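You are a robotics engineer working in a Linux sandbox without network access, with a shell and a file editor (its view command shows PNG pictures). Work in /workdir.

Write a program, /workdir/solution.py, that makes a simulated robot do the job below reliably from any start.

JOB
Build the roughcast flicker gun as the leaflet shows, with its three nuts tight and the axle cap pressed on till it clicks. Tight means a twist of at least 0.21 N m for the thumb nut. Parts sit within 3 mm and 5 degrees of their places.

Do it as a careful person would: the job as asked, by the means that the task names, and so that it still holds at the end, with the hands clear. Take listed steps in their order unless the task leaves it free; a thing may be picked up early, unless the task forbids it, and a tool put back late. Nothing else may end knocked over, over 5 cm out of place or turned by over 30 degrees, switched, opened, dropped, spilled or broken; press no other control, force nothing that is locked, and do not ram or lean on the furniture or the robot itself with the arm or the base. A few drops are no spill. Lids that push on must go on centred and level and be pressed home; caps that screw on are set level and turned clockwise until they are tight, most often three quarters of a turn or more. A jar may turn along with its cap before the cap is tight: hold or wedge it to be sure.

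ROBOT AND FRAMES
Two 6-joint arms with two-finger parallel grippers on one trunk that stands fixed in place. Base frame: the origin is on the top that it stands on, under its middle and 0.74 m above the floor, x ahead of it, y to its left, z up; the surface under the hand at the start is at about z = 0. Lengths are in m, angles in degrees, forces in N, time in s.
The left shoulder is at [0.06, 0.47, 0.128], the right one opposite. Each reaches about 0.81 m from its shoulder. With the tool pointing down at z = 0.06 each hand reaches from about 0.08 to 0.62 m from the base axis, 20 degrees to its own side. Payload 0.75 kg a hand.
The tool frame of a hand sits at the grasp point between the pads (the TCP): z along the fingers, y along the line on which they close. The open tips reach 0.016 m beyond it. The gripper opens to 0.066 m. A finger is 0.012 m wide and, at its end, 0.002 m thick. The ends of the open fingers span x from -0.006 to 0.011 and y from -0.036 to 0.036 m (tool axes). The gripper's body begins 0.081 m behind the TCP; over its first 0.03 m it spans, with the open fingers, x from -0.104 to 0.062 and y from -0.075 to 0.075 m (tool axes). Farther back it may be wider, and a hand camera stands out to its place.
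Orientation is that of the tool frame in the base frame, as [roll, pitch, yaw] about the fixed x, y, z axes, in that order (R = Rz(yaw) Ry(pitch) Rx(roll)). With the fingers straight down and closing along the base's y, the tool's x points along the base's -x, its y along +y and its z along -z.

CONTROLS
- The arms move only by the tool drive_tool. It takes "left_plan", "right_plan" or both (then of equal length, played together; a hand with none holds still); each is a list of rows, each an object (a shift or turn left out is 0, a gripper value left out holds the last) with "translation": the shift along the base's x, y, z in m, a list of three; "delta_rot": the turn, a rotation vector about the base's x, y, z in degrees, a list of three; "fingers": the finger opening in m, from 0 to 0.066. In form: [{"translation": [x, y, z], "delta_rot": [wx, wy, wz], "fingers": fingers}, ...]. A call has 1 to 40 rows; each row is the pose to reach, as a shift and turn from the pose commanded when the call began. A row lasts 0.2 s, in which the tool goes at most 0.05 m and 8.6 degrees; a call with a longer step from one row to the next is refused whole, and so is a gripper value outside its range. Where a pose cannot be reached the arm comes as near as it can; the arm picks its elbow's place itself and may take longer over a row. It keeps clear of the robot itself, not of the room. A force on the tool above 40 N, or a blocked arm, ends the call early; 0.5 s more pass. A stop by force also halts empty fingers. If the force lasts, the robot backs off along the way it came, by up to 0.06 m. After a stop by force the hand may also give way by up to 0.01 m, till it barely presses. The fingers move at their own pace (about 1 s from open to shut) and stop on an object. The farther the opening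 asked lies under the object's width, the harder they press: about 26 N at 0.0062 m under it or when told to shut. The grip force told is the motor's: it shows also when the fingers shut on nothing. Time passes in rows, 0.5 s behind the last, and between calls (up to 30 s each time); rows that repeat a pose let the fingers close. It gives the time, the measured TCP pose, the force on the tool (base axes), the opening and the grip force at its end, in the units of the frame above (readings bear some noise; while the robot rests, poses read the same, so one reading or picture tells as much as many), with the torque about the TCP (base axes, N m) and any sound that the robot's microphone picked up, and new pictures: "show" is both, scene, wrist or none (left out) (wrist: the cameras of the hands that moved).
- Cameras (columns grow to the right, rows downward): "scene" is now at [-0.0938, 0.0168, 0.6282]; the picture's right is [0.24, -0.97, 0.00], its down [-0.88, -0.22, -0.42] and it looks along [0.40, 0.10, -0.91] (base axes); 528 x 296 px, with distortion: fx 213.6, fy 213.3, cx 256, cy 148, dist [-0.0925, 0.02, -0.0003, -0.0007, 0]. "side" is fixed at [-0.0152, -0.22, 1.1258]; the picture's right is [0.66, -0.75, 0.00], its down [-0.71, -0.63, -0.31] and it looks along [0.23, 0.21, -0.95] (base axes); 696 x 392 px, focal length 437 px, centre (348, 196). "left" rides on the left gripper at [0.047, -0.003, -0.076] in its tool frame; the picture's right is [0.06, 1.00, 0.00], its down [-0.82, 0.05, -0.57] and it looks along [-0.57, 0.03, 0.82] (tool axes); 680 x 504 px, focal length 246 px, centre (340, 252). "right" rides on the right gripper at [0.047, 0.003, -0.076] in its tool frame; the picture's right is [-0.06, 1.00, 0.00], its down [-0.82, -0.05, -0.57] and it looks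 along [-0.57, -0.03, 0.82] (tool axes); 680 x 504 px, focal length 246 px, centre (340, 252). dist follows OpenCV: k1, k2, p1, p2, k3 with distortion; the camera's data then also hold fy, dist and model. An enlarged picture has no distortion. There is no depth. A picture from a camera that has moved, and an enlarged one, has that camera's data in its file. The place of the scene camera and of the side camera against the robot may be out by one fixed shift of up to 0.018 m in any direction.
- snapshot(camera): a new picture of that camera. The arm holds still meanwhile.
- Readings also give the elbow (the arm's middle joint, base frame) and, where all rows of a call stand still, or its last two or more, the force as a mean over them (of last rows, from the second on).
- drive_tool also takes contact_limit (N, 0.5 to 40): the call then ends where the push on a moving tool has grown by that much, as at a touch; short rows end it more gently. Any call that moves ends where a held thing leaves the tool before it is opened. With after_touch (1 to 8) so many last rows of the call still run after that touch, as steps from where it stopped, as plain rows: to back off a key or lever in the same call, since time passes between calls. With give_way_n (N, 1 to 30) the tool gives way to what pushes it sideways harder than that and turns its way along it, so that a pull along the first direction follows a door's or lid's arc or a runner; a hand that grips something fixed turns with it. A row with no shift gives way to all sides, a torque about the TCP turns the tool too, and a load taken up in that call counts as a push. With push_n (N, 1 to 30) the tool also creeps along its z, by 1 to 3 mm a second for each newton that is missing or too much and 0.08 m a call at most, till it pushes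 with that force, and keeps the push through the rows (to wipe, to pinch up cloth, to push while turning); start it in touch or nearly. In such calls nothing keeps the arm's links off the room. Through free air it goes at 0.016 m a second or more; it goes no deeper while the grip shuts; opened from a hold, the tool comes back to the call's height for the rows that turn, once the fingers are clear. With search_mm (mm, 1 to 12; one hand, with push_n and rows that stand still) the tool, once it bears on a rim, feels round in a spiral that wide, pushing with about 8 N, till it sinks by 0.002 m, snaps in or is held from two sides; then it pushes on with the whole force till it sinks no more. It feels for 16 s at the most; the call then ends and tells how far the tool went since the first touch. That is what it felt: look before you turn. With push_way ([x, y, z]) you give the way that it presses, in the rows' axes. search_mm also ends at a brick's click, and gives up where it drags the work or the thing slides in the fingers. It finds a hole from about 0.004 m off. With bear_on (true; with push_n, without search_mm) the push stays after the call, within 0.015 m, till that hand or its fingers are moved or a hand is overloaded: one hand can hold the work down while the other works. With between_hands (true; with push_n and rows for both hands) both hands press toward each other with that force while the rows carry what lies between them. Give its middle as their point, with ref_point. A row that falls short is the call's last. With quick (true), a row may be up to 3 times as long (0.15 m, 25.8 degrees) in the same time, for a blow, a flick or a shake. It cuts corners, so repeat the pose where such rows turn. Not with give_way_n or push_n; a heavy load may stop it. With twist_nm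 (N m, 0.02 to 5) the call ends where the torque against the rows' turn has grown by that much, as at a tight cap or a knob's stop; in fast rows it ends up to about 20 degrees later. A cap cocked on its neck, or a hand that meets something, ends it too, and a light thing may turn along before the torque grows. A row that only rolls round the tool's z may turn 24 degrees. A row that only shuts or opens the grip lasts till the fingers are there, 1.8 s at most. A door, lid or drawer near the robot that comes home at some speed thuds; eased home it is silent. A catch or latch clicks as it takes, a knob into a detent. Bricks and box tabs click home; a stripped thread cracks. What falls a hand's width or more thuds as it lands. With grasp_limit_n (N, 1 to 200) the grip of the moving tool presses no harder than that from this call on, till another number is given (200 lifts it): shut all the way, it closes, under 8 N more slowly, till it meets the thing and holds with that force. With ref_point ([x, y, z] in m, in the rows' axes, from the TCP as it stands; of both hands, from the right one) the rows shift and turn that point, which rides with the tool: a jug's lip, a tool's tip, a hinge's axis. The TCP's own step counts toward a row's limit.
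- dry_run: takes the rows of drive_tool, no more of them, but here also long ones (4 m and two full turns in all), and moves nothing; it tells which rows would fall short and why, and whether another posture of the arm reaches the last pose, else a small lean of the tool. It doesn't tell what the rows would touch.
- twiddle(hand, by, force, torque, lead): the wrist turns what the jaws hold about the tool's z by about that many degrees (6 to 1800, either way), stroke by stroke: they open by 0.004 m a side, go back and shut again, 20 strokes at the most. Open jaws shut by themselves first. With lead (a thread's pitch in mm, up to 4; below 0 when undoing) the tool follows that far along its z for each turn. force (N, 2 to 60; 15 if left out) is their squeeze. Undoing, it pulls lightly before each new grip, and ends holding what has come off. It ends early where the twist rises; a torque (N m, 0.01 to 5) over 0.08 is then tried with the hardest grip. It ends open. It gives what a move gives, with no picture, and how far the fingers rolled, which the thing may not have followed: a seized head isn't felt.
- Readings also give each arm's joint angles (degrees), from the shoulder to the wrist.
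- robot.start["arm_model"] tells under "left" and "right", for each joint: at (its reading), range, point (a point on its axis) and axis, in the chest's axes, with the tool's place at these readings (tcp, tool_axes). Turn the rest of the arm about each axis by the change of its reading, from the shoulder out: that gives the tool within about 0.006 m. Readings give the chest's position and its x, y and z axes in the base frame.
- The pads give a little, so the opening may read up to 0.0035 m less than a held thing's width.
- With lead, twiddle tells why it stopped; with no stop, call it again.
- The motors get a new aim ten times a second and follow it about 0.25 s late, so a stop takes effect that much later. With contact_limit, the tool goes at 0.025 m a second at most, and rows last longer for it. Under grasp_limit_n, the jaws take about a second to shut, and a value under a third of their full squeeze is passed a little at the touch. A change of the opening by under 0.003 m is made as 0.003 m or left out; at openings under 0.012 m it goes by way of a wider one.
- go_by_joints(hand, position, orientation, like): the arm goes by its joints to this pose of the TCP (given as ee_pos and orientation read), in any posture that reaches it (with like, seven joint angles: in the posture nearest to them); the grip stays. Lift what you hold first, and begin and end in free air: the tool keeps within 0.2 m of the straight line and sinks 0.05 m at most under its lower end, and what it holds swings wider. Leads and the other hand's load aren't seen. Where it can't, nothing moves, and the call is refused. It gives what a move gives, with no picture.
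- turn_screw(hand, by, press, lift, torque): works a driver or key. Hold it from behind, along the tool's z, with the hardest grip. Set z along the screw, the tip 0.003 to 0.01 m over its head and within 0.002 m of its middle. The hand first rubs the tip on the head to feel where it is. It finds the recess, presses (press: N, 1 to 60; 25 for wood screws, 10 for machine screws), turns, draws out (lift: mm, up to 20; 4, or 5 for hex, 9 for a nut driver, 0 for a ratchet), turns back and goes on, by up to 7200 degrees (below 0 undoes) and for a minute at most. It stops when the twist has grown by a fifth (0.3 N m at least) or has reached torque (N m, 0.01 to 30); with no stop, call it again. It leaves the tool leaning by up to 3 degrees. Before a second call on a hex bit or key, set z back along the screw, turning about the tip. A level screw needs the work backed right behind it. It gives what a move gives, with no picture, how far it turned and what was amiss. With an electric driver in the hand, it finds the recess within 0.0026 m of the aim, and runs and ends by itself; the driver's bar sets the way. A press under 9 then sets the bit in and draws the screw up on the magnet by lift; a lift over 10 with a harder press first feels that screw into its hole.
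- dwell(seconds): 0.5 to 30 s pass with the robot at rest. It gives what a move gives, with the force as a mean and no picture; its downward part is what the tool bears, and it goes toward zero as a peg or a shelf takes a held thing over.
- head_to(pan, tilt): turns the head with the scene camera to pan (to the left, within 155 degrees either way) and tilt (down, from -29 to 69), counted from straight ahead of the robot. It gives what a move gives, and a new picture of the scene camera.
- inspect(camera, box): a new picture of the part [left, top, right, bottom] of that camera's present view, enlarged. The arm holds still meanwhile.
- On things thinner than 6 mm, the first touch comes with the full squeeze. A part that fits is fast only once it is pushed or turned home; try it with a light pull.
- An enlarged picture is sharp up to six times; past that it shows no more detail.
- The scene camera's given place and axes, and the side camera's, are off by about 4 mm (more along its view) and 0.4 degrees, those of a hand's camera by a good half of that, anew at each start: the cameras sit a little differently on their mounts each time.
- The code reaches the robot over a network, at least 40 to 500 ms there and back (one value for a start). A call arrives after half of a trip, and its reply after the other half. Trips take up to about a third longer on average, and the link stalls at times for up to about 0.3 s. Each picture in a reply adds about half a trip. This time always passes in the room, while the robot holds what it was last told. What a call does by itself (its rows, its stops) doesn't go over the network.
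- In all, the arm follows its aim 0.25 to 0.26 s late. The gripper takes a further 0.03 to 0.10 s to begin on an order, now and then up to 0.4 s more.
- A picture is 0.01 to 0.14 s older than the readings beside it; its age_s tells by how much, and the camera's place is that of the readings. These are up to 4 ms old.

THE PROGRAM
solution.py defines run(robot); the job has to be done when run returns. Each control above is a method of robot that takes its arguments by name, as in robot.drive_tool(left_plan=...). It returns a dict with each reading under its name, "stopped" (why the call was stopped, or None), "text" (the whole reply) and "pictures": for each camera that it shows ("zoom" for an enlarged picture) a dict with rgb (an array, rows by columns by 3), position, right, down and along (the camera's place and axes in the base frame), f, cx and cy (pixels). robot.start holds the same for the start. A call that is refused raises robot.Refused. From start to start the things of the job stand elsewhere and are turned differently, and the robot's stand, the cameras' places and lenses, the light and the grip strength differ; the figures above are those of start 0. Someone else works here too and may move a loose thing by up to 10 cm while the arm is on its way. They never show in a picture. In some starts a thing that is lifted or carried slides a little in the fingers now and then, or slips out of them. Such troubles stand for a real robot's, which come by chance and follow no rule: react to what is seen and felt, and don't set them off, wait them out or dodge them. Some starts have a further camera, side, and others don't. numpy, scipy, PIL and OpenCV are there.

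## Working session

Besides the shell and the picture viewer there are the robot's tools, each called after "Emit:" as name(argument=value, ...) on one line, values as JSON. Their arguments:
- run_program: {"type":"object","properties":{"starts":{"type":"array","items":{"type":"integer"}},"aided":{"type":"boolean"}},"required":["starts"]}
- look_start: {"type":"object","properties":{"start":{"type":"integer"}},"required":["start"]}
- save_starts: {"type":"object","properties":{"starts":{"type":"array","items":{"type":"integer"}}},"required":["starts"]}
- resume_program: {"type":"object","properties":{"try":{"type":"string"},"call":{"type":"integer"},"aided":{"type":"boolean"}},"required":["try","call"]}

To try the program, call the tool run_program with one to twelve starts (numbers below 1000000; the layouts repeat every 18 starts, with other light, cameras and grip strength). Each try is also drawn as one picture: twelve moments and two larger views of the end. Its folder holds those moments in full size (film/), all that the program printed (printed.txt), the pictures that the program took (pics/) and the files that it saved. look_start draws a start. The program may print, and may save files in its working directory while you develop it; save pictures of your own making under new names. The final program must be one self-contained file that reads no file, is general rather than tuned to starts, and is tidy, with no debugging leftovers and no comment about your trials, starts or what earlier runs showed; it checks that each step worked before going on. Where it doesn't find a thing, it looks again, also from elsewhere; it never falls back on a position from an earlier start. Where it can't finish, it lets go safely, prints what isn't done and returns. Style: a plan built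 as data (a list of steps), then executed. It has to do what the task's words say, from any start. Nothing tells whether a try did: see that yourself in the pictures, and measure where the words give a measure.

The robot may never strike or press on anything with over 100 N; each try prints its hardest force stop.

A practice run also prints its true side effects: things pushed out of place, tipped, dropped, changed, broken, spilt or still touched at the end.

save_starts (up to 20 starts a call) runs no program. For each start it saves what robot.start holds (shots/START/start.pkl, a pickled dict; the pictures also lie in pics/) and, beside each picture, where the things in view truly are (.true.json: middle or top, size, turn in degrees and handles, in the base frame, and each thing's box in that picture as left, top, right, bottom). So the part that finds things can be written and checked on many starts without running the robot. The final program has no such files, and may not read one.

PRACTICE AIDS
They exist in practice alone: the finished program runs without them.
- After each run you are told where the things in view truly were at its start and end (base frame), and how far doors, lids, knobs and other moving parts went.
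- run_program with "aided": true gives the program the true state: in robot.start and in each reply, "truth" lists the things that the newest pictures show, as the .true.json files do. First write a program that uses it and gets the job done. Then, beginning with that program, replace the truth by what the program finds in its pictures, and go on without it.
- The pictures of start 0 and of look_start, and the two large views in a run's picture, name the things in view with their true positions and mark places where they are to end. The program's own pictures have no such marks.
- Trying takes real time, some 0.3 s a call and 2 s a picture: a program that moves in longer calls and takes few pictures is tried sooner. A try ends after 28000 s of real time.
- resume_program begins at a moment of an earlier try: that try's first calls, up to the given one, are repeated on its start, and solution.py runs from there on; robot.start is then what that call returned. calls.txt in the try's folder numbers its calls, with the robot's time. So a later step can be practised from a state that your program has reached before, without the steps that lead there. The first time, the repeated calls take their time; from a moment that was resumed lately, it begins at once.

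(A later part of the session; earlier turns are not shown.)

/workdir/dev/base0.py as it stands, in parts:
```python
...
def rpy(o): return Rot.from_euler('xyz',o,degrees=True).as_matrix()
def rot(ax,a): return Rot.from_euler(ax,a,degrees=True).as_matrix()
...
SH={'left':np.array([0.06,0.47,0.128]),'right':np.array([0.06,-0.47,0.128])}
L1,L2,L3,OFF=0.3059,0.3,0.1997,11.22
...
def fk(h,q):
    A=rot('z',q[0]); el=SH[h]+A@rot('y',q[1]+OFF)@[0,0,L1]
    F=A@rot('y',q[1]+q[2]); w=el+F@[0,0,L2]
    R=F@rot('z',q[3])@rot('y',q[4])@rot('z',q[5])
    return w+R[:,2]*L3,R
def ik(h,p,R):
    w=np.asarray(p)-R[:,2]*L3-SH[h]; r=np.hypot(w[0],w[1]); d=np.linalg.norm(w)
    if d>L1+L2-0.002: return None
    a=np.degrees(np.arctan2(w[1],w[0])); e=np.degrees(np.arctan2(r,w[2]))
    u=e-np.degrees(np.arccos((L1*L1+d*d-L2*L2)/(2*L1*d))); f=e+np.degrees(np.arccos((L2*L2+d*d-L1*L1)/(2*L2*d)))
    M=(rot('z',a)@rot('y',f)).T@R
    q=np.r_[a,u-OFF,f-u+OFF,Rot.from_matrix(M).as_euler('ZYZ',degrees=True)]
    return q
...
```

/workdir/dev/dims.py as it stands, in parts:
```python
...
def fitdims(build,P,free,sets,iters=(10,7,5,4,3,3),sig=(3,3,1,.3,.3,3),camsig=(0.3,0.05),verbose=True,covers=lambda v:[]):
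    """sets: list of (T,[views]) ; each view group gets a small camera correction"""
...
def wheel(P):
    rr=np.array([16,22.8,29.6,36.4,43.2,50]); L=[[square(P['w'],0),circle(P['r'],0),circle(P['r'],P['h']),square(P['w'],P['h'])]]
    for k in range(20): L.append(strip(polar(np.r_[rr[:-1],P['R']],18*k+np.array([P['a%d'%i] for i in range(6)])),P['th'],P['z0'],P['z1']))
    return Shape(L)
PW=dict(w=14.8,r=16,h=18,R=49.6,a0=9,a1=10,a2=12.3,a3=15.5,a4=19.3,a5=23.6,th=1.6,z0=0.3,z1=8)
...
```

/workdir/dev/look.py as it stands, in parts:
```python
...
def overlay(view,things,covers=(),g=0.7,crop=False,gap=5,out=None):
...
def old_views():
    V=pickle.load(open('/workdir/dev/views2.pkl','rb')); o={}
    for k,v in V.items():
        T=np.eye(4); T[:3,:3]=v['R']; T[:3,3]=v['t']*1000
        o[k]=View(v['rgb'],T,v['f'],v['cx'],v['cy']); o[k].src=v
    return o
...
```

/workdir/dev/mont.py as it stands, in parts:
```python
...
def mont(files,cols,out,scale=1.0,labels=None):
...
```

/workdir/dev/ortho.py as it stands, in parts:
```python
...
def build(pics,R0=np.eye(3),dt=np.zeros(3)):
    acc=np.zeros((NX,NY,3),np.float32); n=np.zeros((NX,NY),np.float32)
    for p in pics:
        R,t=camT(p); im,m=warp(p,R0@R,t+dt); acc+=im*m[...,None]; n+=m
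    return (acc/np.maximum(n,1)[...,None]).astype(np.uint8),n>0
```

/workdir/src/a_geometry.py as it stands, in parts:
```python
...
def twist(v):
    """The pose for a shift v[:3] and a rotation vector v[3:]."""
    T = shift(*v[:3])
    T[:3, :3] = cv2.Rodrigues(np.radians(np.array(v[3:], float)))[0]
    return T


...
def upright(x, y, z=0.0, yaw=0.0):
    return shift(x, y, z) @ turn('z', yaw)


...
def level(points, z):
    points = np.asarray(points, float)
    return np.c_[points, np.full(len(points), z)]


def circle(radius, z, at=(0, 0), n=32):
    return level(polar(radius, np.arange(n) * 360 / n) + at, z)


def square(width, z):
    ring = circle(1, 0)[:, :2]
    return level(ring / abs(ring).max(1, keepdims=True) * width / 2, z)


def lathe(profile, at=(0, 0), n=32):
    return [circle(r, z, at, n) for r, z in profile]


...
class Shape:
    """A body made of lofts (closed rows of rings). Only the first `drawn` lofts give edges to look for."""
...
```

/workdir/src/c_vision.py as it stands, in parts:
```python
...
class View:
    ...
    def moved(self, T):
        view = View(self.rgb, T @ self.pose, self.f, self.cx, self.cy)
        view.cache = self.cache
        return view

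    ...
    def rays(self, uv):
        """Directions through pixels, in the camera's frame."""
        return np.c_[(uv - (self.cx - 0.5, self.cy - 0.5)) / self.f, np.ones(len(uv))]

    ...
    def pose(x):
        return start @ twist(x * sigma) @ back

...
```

View /tmp/m.png

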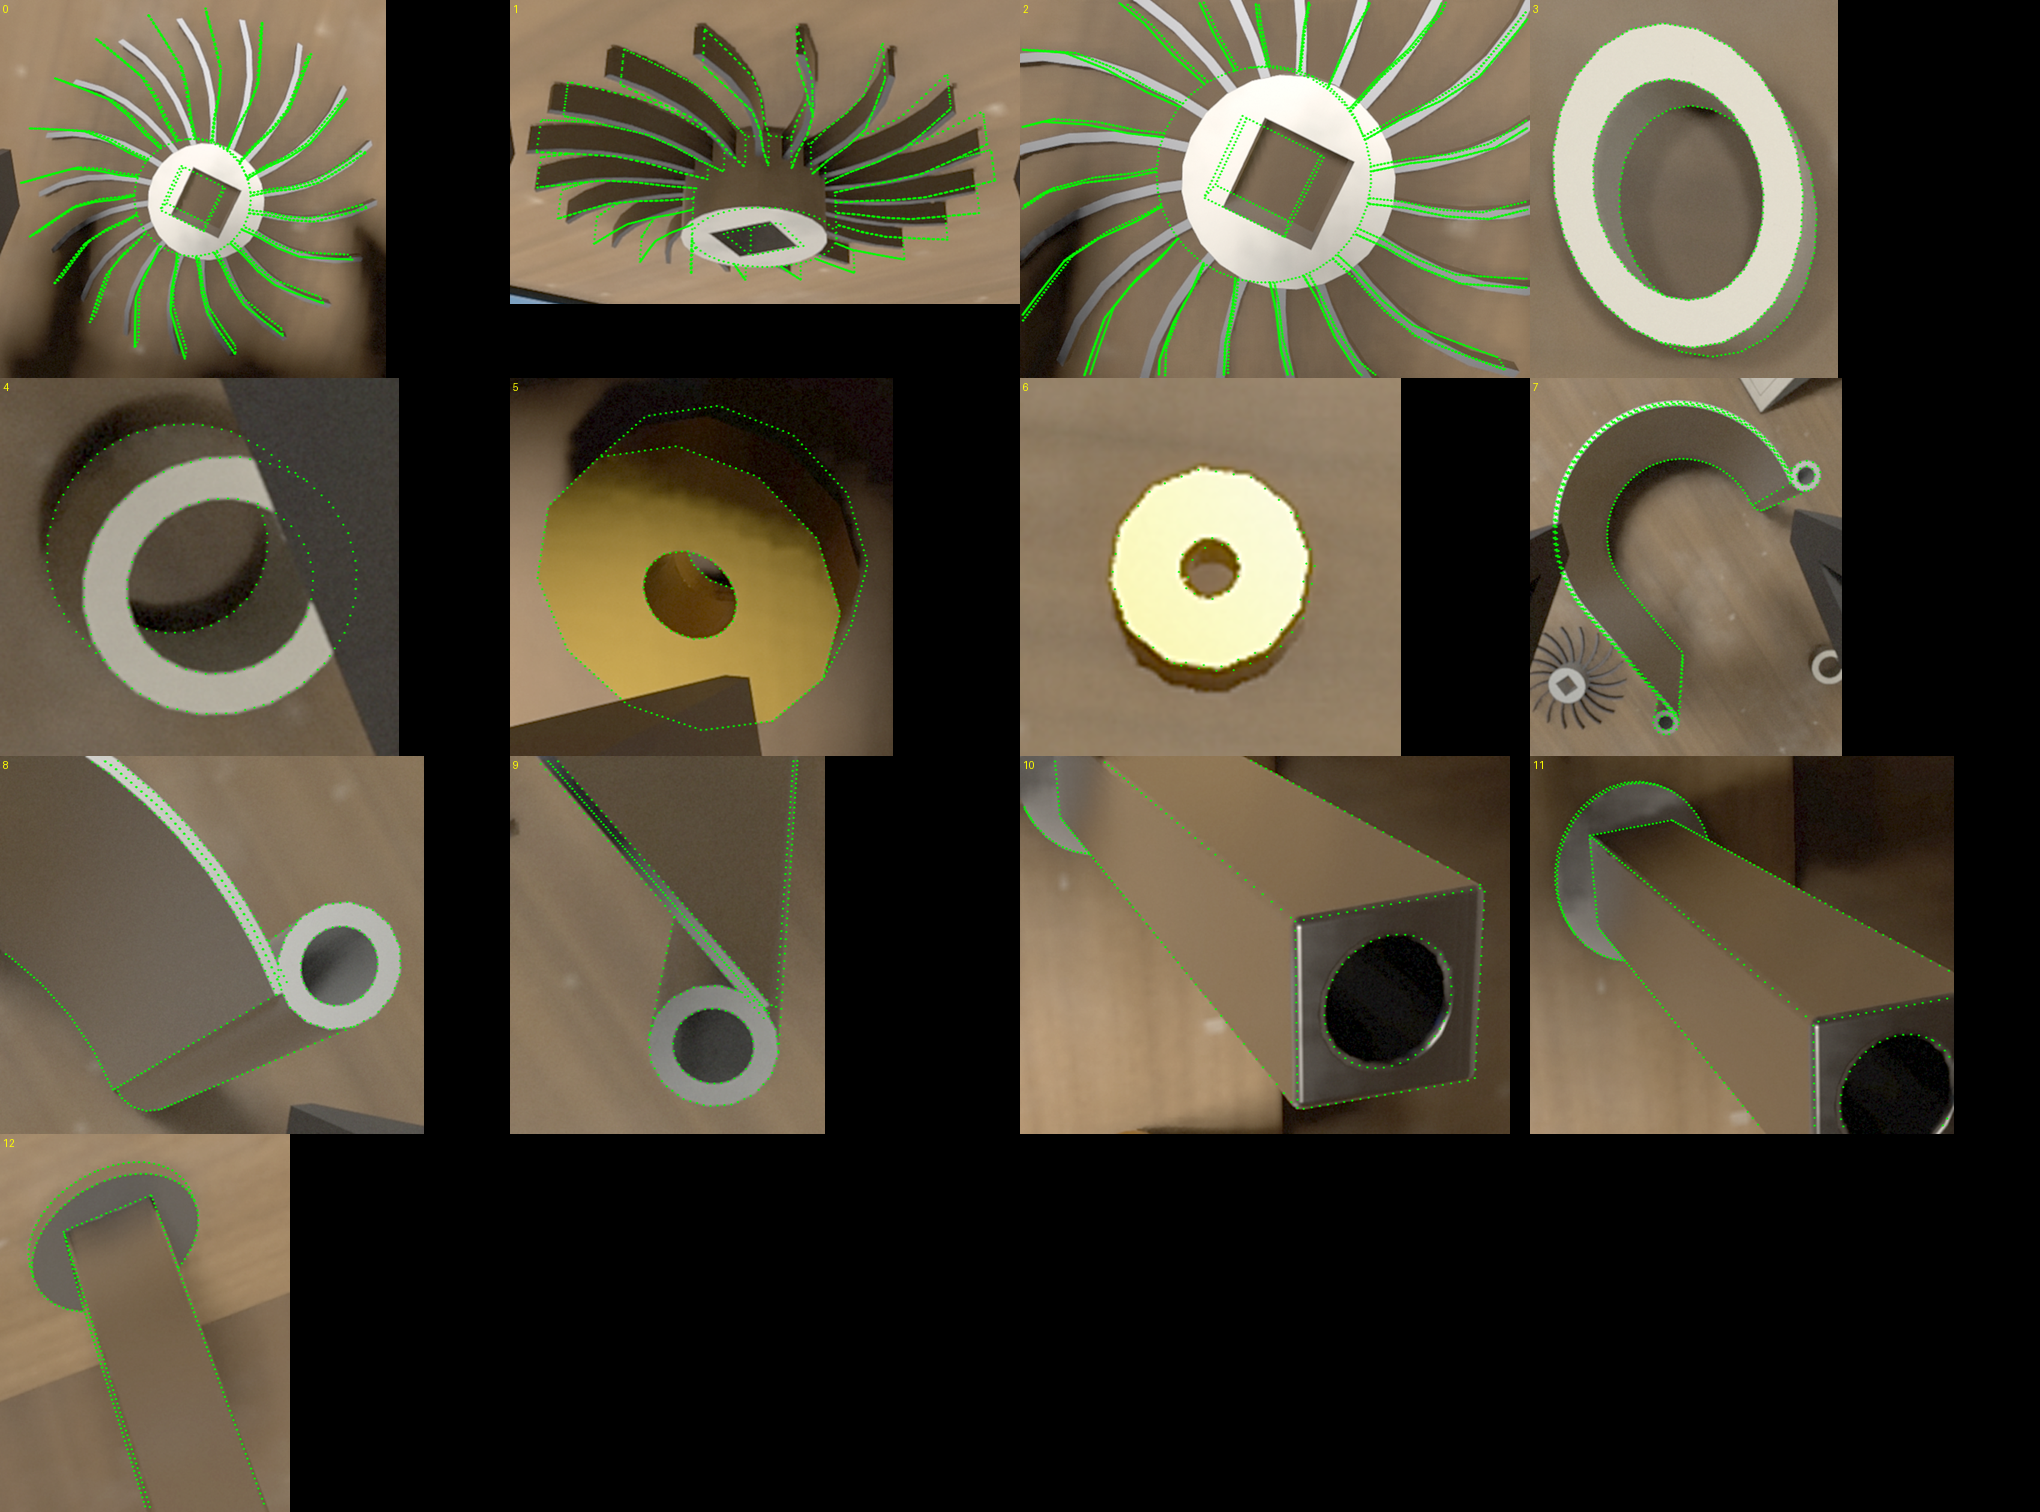

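View /tmp/m2.png

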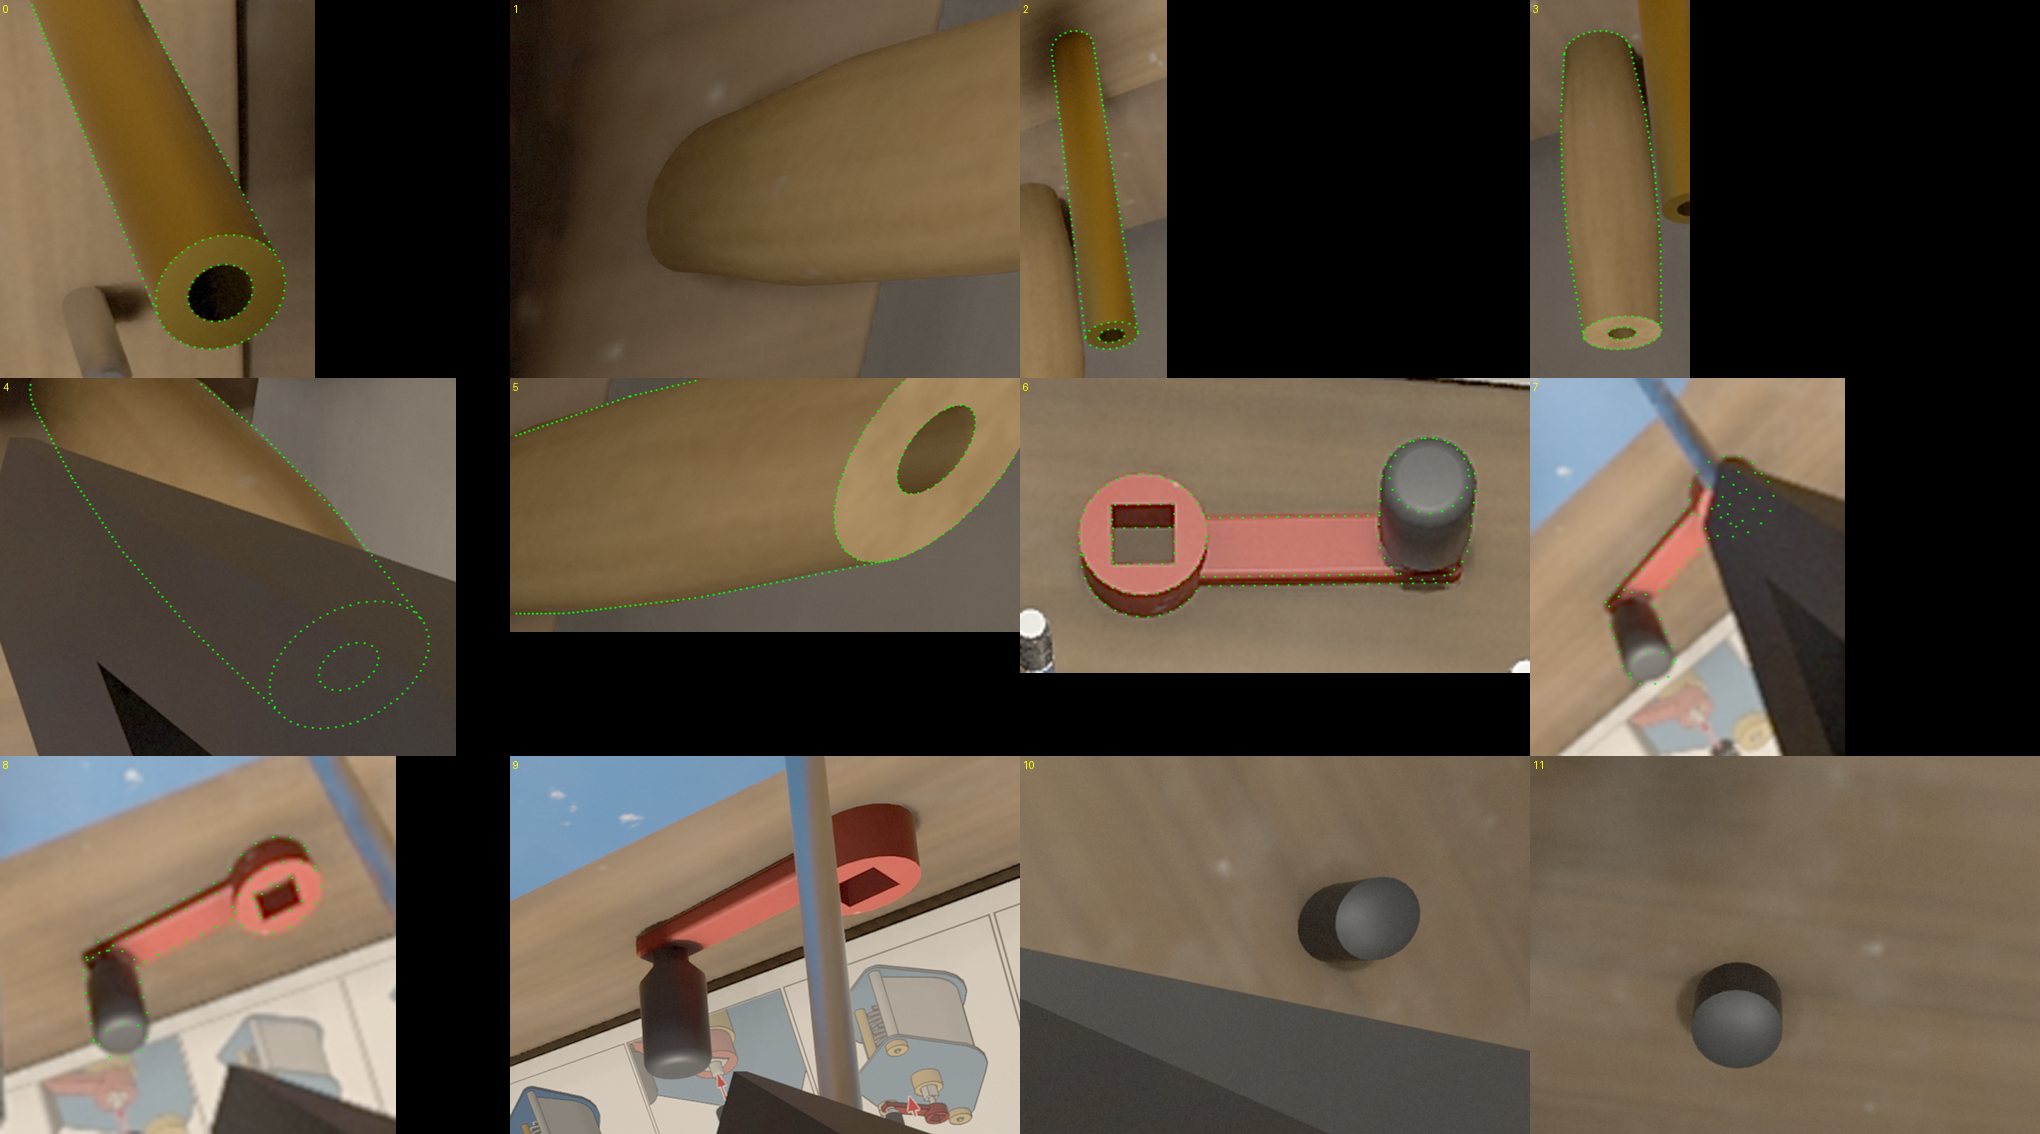

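```bash
cd /workdir; cat >> dev/dims.py <<'EOF'
def hub(P): return Shape([[square(P['w'],0),circle(P['r'],0),circle(P['r'],P['h']),square(P['w'],P['h'])]])
def rectring(x0,x1,y0,y1,z): return level([(x0,y0),(x1,y0),(x1,y1),(x0,y1)],z)
def fingers(P,w=66):
    L=[]
    for s in (1,-1):
        R=[]
        for i in (2,1,0):
            y0,y1=sorted((s*(w/2+P['i%d'%i]),s*(w/2+P['o%d'%i]))); R.append(rectring(P['a%d'%i],P['b%d'%i],y0,y1,P['z%d'%i]))
        L.append([np.tile(R[0].mean(0),(4,1))]+R+[np.tile(R[-1].mean(0),(4,1))])
    return Shape(L)
PG=dict(z0=16,a0=-2.5,b0=7,i0=0,o0=2,z1=-40,a1=-23,b1=21,i1=0,o1=22,z2=-54,a2=-28,b2=30,i2=0,o2=27)
EOF
cat > /tmp/t1.py <<'EOF'
exec(open('/workdir/dev/dims.py').read())
V=old_views(); ims=[]
S=(3,3,.3,.05,.05,3)
def go(build,P,T,first,ks,free=None,yaw=3,it=(10,7,5,4,3,3),xy=2):
    f=fit(build(P),T,(xy,xy,.3,.1,.1,yaw),[V[first]]); print(build.__name__,f[1:3])
    P,Ts,sh,ov=fitdims(build,P,free or list(P),[(f.pose,[V[k] for k in ks])],sig=S,iters=it)
    ims.extend(overlay(v,[(sh,T)],crop=True,g=0.55) for v,T in ov[:2]); return P,Ts[0]
P,T=go(hub,dict(w=14.8,r=16,h=18),upright(318,218,0,-99),26,[26,31,25,30,'s5'])
best=[]
for ph in np.arange(0,18,1.):
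    Q={**PW,**{k:PW[k]+ph for k in PW if k[0]=='a'}}
    best.append((fit(wheel(Q),T,(.01,)*6,[V[26]]).score,ph,Q))
print([(round(b[0],2),b[1]) for b in best]); Q=max(best,key=lambda b:b[0])[2]
P,Ts,sh,ov=fitdims(wheel,Q,list(Q),[(T,[V[k] for k in (26,31,25,30,'s5')])],sig=(.1,.1,.1,.05,.05,.1),iters=(4,3,3))
ims.extend(overlay(v,[(sh,T)],crop=True,g=0.55) for v,T in ov[:2])
v=V[62]; d=v.pose[:3,:3]@v.rays(np.array([[275.,265.]]))[0]; p=v.pose[:3,3]+d*(12-v.pose[2,3])/d[2]; print(p)
def cap(P): return Shape([lathe([(0,0),(P['r'],0),(P['r'],P['h']),(0,P['h']+1.5)],n=24)])
go(cap,dict(r=9.5,h=12),upright(p[0],p[1]),62,[62,60],xy=4)
M=np.eye(4); M[:3,:3]=Rotation.from_matrix([[0.0594,-0.8166,-0.5741],[0.9982,0.0486,0.0341],[0,-0.5751,0.8181]]).as_matrix(); M[:3,3]=[47.74,-3.01,-72.33]
M[:3,:3]=twist([0,0,0,-0.12,0.04,0])[:3,:3]@M[:3,:3]
vs=[V[13].moved(M@inv(V[13].pose))]
for k in (69,72,76):
    o=V[k].src['other']; C=np.eye(4); C[:3,:3]=np.c_[o['right'],o['down'],o['along']]; C[:3,3]=np.array(o['position'])*1000
    vs.append(V[k].moved(M@inv(C)))
P,Ts,sh,ov=fitdims(fingers,PG,[k for k in PG if k not in('z1','z2')],[(np.eye(4),vs)],sig=(.01,)*6,iters=(12,10,7,5,4,3),camsig=(.5,.1))
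ims.extend(overlay(v,[(sh,T)],crop=True,g=0.45) for v,T in ov[:4])
mont(ims,3,'/tmp/m.png',0.9)
EOF
rm /tmp/m.png; python3 /tmp/t1.py
```

```text
hub (np.float64(0.7664267060437056), np.float64(1.0076923076923077))
{'w': '14.82±0.04', 'r': '16.04±0.03', 'h': '17.96±0.07'}
 pose [318.06 217.78   0.18] yaw -99.27 tilt 0.04
 cam [0.05 0.07 0.04 0.02 0.   0.01]
[(np.float64(0.22), np.float64(0.0)), (np.float64(0.22), np.float64(1.0)), (np.float64(0.22), np.float64(2.0)), (np.float64(0.21), np.float64(3.0)), (np.float64(0.22), np.float64(4.0)), (np.float64(0.21), np.float64(5.0)), (np.float64(0.22), np.float64(6.0)), (np.float64(0.21), np.float64(7.0)), (np.float64(0.21), np.float64(8.0)), (np.float64(0.22), np.float64(9.0)), (np.float64(0.21), np.float64(10.0)), (np.float64(0.22), np.float64(11.0)), (np.float64(0.22), np.float64(12.0)), (np.float64(0.23), np.float64(13.0)), (np.float64(0.21), np.float64(14.0)), (np.float64(0.23), np.float64(15.0)), (np.float64(0.22), np.float64(16.0)), (np.float64(0.22), np.float64(17.0))]
{'w': '14.82±0.03', 'r': '16.04±0.02', 'h': '17.95±0.06', 'R': '50.22±0.12', 'a0': '24.88±0.15', 'a1': '25.27±0.10', 'a2': '27.41±0.10', 'a3': '30.87±0.10', 'a4': '34.17±0.10', 'a5': '38.87±0.11', 'th': '1.32±0.02', 'z0': '0.27±0.08', 'z1': '8.07±0.06'}
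 pose [318.06 217.8    0.18] yaw -99.28 tilt 0.06
 cam [0.09 0.03 0.11 0.02 0.03 0.06]
[ 604.95 -379.48   12.  ]
cap (np.float64(0.3739347035670419), np.float64(0.9961538461538462))
{'r': '9.54±0.07', 'h': '10.32±0.52'}
 pose [ 616.98 -377.54   -0.  ] yaw -0.85 tilt 0.00
 cam [0.07 0.1  0.02 0.01 0.01 0.01]
{'z0': '15.93±0.36', 'a0': '-1.58±0.46', 'b0': '8.13±0.38', 'i0': '0.08±0.19', 'o0': '1.74±0.46', 'a1': '-22.34±0.49', 'b1': '19.40±0.36', 'i1': '5.87±0.22', 'o1': '26.11±0.39', 'a2': '-27.87±0.73', 'b2': '33.13±0.42', 'i2': '-0.09±0.41', 'o2': '25.99±0.73'}
 pose [ 0. -0.  0.] yaw 0.00 tilt 0.00
 cam [0.09 0.6  0.29 0.03 0.03 0.05]
```

View /tmp/m.png

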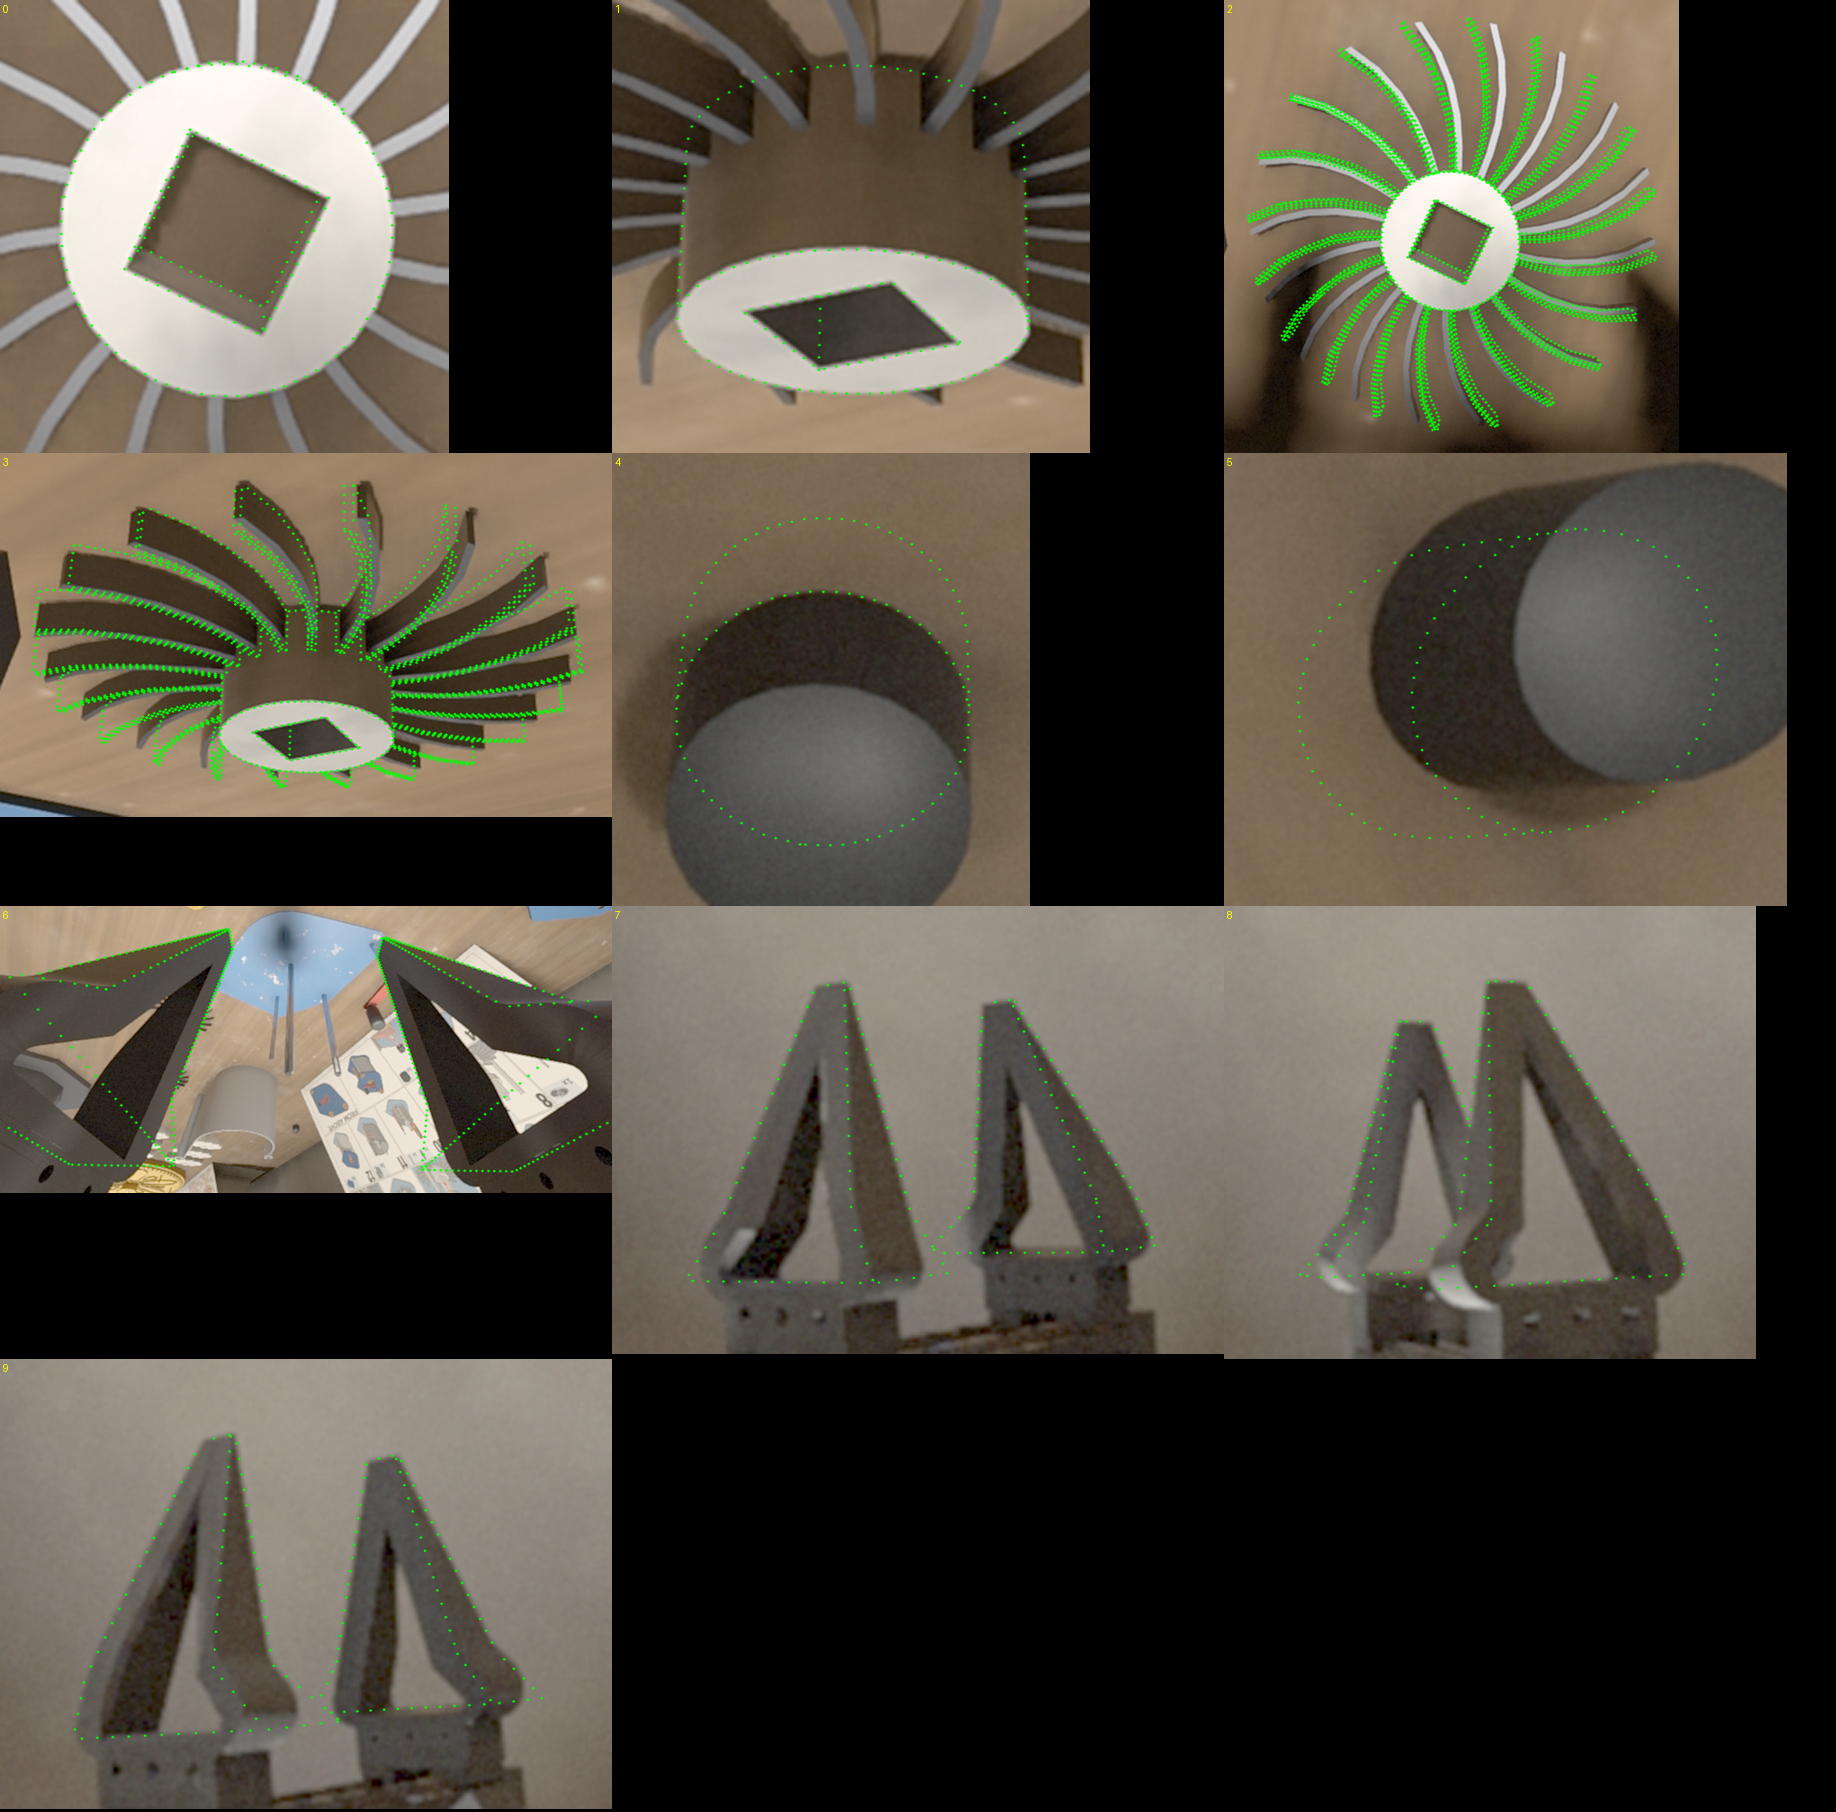

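```bash
cd /workdir; cat > /tmp/t2.py <<'EOF'
import sys; sys.path.insert(0,'/workdir/dev')
from base0 import *
np.set_printoptions(precision=2,suppress=True,linewidth=250)
st,log=pickle.load(open('/workdir/runs/005_start2/log.pkl','rb'))
for j in range(6):
    L=[(ik('left',*c['left']),ik('left',np.array(r['left_ee_pos']),rpy(r['left_orientation']))) for n,tag,kw,r,c,t in log if tag=='j%d'%j]
    print(j,'cmd ',np.array([a[j]-L[0][0][j] for a,b in L])[:37]); print(j,'meas',np.array([b[j]-L[0][0][j] for a,b in L])[:37])
# gravity/friction regression
for h in SH:
  rows=[]
  for run in ('004','005'):
    st,log=pickle.load(open('/workdir/runs/%s_start2/log.pkl'%run,'rb')); prev=None
    for n,tag,kw,r,c,t in log:
        if n=='drive_tool' and h+'_plan' in kw and not r['stopped']:
            qc=ik(h,*c[h]); qm=ik(h,np.array(r[h+'_ee_pos']),rpy(r[h+'_orientation']))
            if prev is not None and tag in('cal','view') and run=='005' or (prev is not None and tag=='cal' and run=='004' and 0): rows.append((qc,qm,qc-prev))
            prev=qc
  for qc,qm,d in rows:
    R=fk(h,qc)[1]; s1,s2=np.sin(np.radians(qc[1]+OFF)),np.sin(np.radians(qc[1]+qc[2])); s3=R[:,2]@rot('z',qc[0])[:,0]
    print(h,np.array([s1,s2,s3]),qm-qc,np.round(d))
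print(log[5][3]['text']); print(log[5][3]['pictures']['left'].keys(), log[5][3]['pictures']['left']['right'])
print(open('/workdir/runs/006_start2/printed.txt').read()[:3000]); print(open('/workdir/runs/007_start2/printed.txt').read()[:3000])
EOF
python3 /tmp/t2.py; sed -n 77,140p runs/007_start2/solution.py
```

```text
0 cmd  [ 0.   0.1  0.2  0.3  0.4  0.5  0.6  0.7  0.8  0.9  1.   1.1  1.2  1.1  1.   0.9  0.8  0.7  0.6  0.5  0.4  0.3  0.2  0.1  0.  -0.1 -0.2 -0.3 -0.4 -0.5 -0.6 -0.7 -0.8 -0.9 -1.  -1.1 -1.2]
0 meas [-0.43 -0.38 -0.26 -0.22 -0.13 -0.08 -0.04  0.13  0.14  0.28  0.4   0.47  0.62  0.66  0.65  0.66  0.66  0.65  0.62  0.61  0.45  0.43  0.31  0.17  0.11  0.09 -0.03 -0.22 -0.23 -0.27 -0.27 -0.39 -0.4  -0.67 -0.7  -0.88 -1.  ]
1 cmd  [ 0.   0.1  0.2  0.3  0.4  0.5  0.6  0.7  0.8  0.9  1.   1.1  1.2  1.1  1.   0.9  0.8  0.7  0.6  0.5  0.4  0.3  0.2  0.1  0.  -0.1 -0.2 -0.3 -0.4 -0.5 -0.6 -0.7 -0.8 -0.9 -1.  -1.1 -1.2]
1 meas [0.95 0.89 0.84 0.9  0.93 0.93 0.88 0.89 0.95 1.15 1.29 1.32 1.33 1.34 1.34 1.35 1.36 1.39 1.34 1.35 1.33 1.33 1.33 1.27 1.26 1.26 1.22 1.19 1.1  0.6  0.58 0.59 0.58 0.54 0.5  0.52 0.08]
2 cmd  [ 0.    0.13  0.26  0.39  0.52  0.65  0.78  0.91  1.04  1.17  1.3   1.43  1.56  1.43  1.3   1.17  1.04  0.91  0.78  0.65  0.52  0.39  0.26  0.13  0.   -0.13 -0.26 -0.39 -0.52 -0.65 -0.78 -0.91 -1.04 -1.17 -1.3  -1.43 -1.56]
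2 meas [-0.04  0.03 -0.04  0.15  0.2   0.23  0.43  0.49  0.66  0.76  1.15  1.17  1.32  1.39  1.41  1.29  1.2   1.28  1.28  0.95  0.82  0.57  0.49  0.42  0.2   0.15  0.16 -0.16 -0.27 -0.33 -0.38 -0.42 -0.62 -0.81 -1.05 -1.26 -1.26]
3 cmd  [ 0.   0.2  0.4  0.6  0.8  1.   1.2  1.4  1.6  1.8  2.   2.2  2.4  2.2  2.   1.8  1.6  1.4  1.2  1.   0.8  0.6  0.4  0.2  0.  -0.2 -0.4 -0.6 -0.8 -1.  -1.2 -1.4 -1.6 -1.8 -2.  -2.2 -2.4]
3 meas [ 0.33  0.33  0.42  0.61  0.99  1.11  1.48  1.48  1.48  2.08  2.08  2.43  2.45  2.45  2.52  2.15  2.26  1.75  1.77  1.36  1.36  1.09  1.09  0.59  0.32  0.32  0.32 -0.47 -0.46 -0.46 -0.46 -1.13 -1.12 -1.12 -1.8  -1.8  -1.8 ]
4 cmd  [ 0.   0.2  0.4  0.6  0.8  1.   1.2  1.4  1.6  1.8  2.   2.2  2.4  2.2  2.   1.8  1.6  1.4  1.2  1.   0.8  0.6  0.4  0.2  0.  -0.2 -0.4 -0.6 -0.8 -1.  -1.2 -1.4 -1.6 -1.8 -2.  -2.2 -2.4]
4 meas [-0.32 -0.3   0.21  0.22  0.67  0.76  0.76  0.98  1.7   1.72  1.78  1.88  1.98  1.98  1.98  1.79  1.72  1.62  1.37  1.14  0.86  0.78  0.2   0.18 -0.19 -0.18 -0.18 -0.7  -0.7  -1.09 -1.09 -1.54 -1.67 -1.79 -2.22 -2.22 -2.61]
5 cmd  [ 0.   0.2  0.4  0.6  0.8  1.   1.2  1.4  1.6  1.8  2.   2.2  2.4  2.2  2.   1.8  1.6  1.4  1.2  1.   0.8  0.6  0.4  0.2  0.  -0.2 -0.4 -0.6 -0.8 -1.  -1.2 -1.4 -1.6 -1.8 -2.  -2.2 -2.4]
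5 meas [-0.22 -0.22 -0.22  0.03  0.14  0.23  0.26  0.26  0.91  0.91  0.91  1.69  1.77  1.77  1.77  1.76  1.49  1.51  1.44  1.33  0.69  0.7   0.7  -0.08 -0.09 -0.13 -0.21 -0.21 -0.89 -1.04 -1.04 -1.04 -1.81 -1.85 -1.85 -1.87 -2.03]
left [0.44 1.   0.4 ] [0.42 0.8  0.36 0.23 0.85 0.42] [ -24.   37.  -21.  -19.  -39. -136.]
left [0.34 1.   0.  ] [ 0.16  1.5   0.06 -0.02  0.14 -0.63] [ -6.  -6.   5.  19.  24. 139.]
left [0.01 0.88 0.68] [ 0.4   1.26 -0.14 -0.36  0.3   0.64] [ -5. -19.  47.  32. -68. -41.]
left [0.1  0.86 0.33] [-1.79  0.18 -1.35  4.07  2.18 -4.93] [ 26.   5.  -3. -55.  21. -86.]
left [-0.04  0.89 -0.  ] [ 0.64 -1.04 -0.17 -1.1   0.31 -0.22] [-15.   6.  -1.  20.  13. 132.]
left [-0.08  0.7   0.48] [-0.32 -0.94 -0.17 -1.26  0.17  0.73] [  1.  -2.  21.  27. -47. -40.]
left [0.17 0.88 0.  ] [ 0.36 -0.59  0.01 -0.67  0.37 -0.19] [-21.  14. -32. -27.  45.  40.]
left [0.08 0.72 0.42] [ 0.59 -0.17 -0.56 -1.91  0.55  1.79] [ -6.  -5.  21.  -0. -41.   0.]
left [-0.08  1.   -0.  ] [-0.46 -0.26  0.54  0.1  -0.18  0.04] [ 67. -10. -32.   0.  66.   0.]
left [0.38 1.   0.  ] [-0.51 -0.17  0.91  0.4  -0.43 -0.59] [ -5.  27. -29.  -0.   2.  -0.]
left [ 0.12  0.99 -0.04] [-0.6   1.89 -1.72  0.69  1.81 -0.22] [-21. -15.  24.  20.  -5. -99.]
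right [0.09 0.99 0.39] [ 0.14  0.45  0.01 -0.47  0.08  0.41] [  6.  19.   3.  21. -45. 131.]
right [0.61 1.   0.  ] [0.64 0.95 0.11 0.32 0.53 0.68] [ -10.   33.  -36.  -21.   26. -134.]
right [-0.37  1.    0.78] [ 0.07  1.54 -0.68 -1.41  0.53  1.44] [ 46. -40.  42.  35. -54. -39.]
time_s: 11.1
left_ee_pos: [0.3367, 0.0343, 0.2092]
left_orientation: [179.1, -28.3, -87.8]
left_contact_force: [-4.2, 5.6, -1.4]
left_mean force: [-4.17, 5.48, -2.13]
left_ft_torque: [0.07, -0.03, -0.11]
left_width: 0.0661
left_finger_force: 0.1
left_joint angles: [51.0, 15.9, 0.0, 77.1, 19.1, 65.5, 138.3]
left_elbow: [0.1479, 0.3619, 0.4001]
right_ee_pos: [0.271, -0.4161, 0.2979]
right_orientation: [-179.9, -1.1, -170.1]
right_contact_force: [2.7, 1.1, 3.0]
right_mean force: [2.89, 1.92, 2.37]
right_ft_torque: [-0.07, 0.06, -0.09]
right_width: 0.0661
right_finger_force: 0.0
right_joint angles: [14.4, -24.4, 0.0, 100.6, 0.0, 104.9, 4.5]
right_elbow: [-0.0079, -0.4869, 0.4259]
left joints allow a turn about the tool's z of: [310.0, -30.0]
chest position: [0.0001, -0.0002, 0.1278]
chest axes: [[1.0, 0.0, 0.0], [0.0, 1.0, 0.0], [0.0, 0.0, 1.0]]
head pan, tilt: [0.9, 56.5]
dict_keys(['position', 'right', 'down', 'along', 'f', 'cx', 'cy', 'age_s', 'rgb']) [-1.   -0.08  0.04]
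Traceback (most recent call last):
  File "solution.py", line 83, in run
    try: go(b)
         ~~^^^
  File "solution.py", line 101, in go
    play([q+U*a for a in prof],name)
    ~~~~^^^^^^^^^^^^^^^^^^^^^^^^^^^^
  File "solution.py", line 96, in play
    b.rows(h,[fk(h,q) for q in qs],tag=tag)
    ~~~~~~^^^^^^^^^^^^^^^^^^^^^^^^^^^^^^^^^
  File "solution.py", line 57, in rows
    r=s.call('drive_tool',**{h+'_plan':rows},**{k:v for k,v in kw.items() if k!='show' or not poses})
  File "solution.py", line 40, in call
    r=getattr(s.r,name)(**kw)
Refused: row 3 steps farther than a row can; nothing moved


        w,h=size[0]/k,size[1]/k
        x=min(max(c[0]-w/2,0),size[0]-w); y=min(max(c[1]-h/2,0),size[1]-h)
        return s.call('inspect',tag=tag,camera=cam,box=[x,y,x+w,y+h])
    def save(s): pickle.dump((s.r.start,s.log),open('log.pkl','wb'))
def run(robot):
    b=Bot(robot)
    try: go(b)
    finally: b.save()
def go(b):
    rng=np.random.default_rng(0)
    for h in SH:
        p=b.cmd[h][0]+[0,0,0.02]
        r=b.call('go_by_joints',hand=h,position=list(p),orientation=[180,0,180]); b.cmd[h]=[p,toolR(0,0)]
    b.jmove('right',[0.27,-0.42,0.3],toolR(10,0))
    h='left'
    b.jmove(h,[0.335,0.04,0.24],toolR(-85,28,180),hold=2)
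    q0=ik(h,*b.cmd[h])
    U=np.array([0.3,-0.66,0.5,0.25,0.1,0.3])
    def play(qs,tag):
        b.rows(h,[fk(h,q) for q in qs],tag=tag)
    for name,prof in (('dith',[2,2,-1.6,-1.6,1.3,1.3,-1.1,-1.1,0.9,0.9,-0.7,-0.7,0]),('dithfast',[2.4,-2.2,2,-1.8,1.6,-1.4,1.2,-1,0.8,-0.6,0]),('dithshort',[3,-2.2,1.5,-1,0])):
        for i in range(12):
            q=q0+rng.uniform(-0.6,0.6,6)
            play([q+U*a for a in prof],name)
            if i<3: b.call('dwell',seconds=1.5,tag=name+'w')
    q=q0
    for amp in (1.0,1.3,1.6,2.0):
        for s in (1,1,1,-1,-1,-1):
            play([q+U*amp*s,q],'pulse%.1f'%(amp*s))
    p0,R0=fk(h,q0); A=rot('z',q0[0])
    for k,ax in enumerate(([0,1,0],[1,0,0],[0,0,-1])):
        ax=A@ax
        b.move(h,p0-ax*0.02); b.move(h,p0,v=0.005)
        for i in range(24): b.move(h,p0+ax*0.0003*(i+1),tag='tc%d'%k)
```

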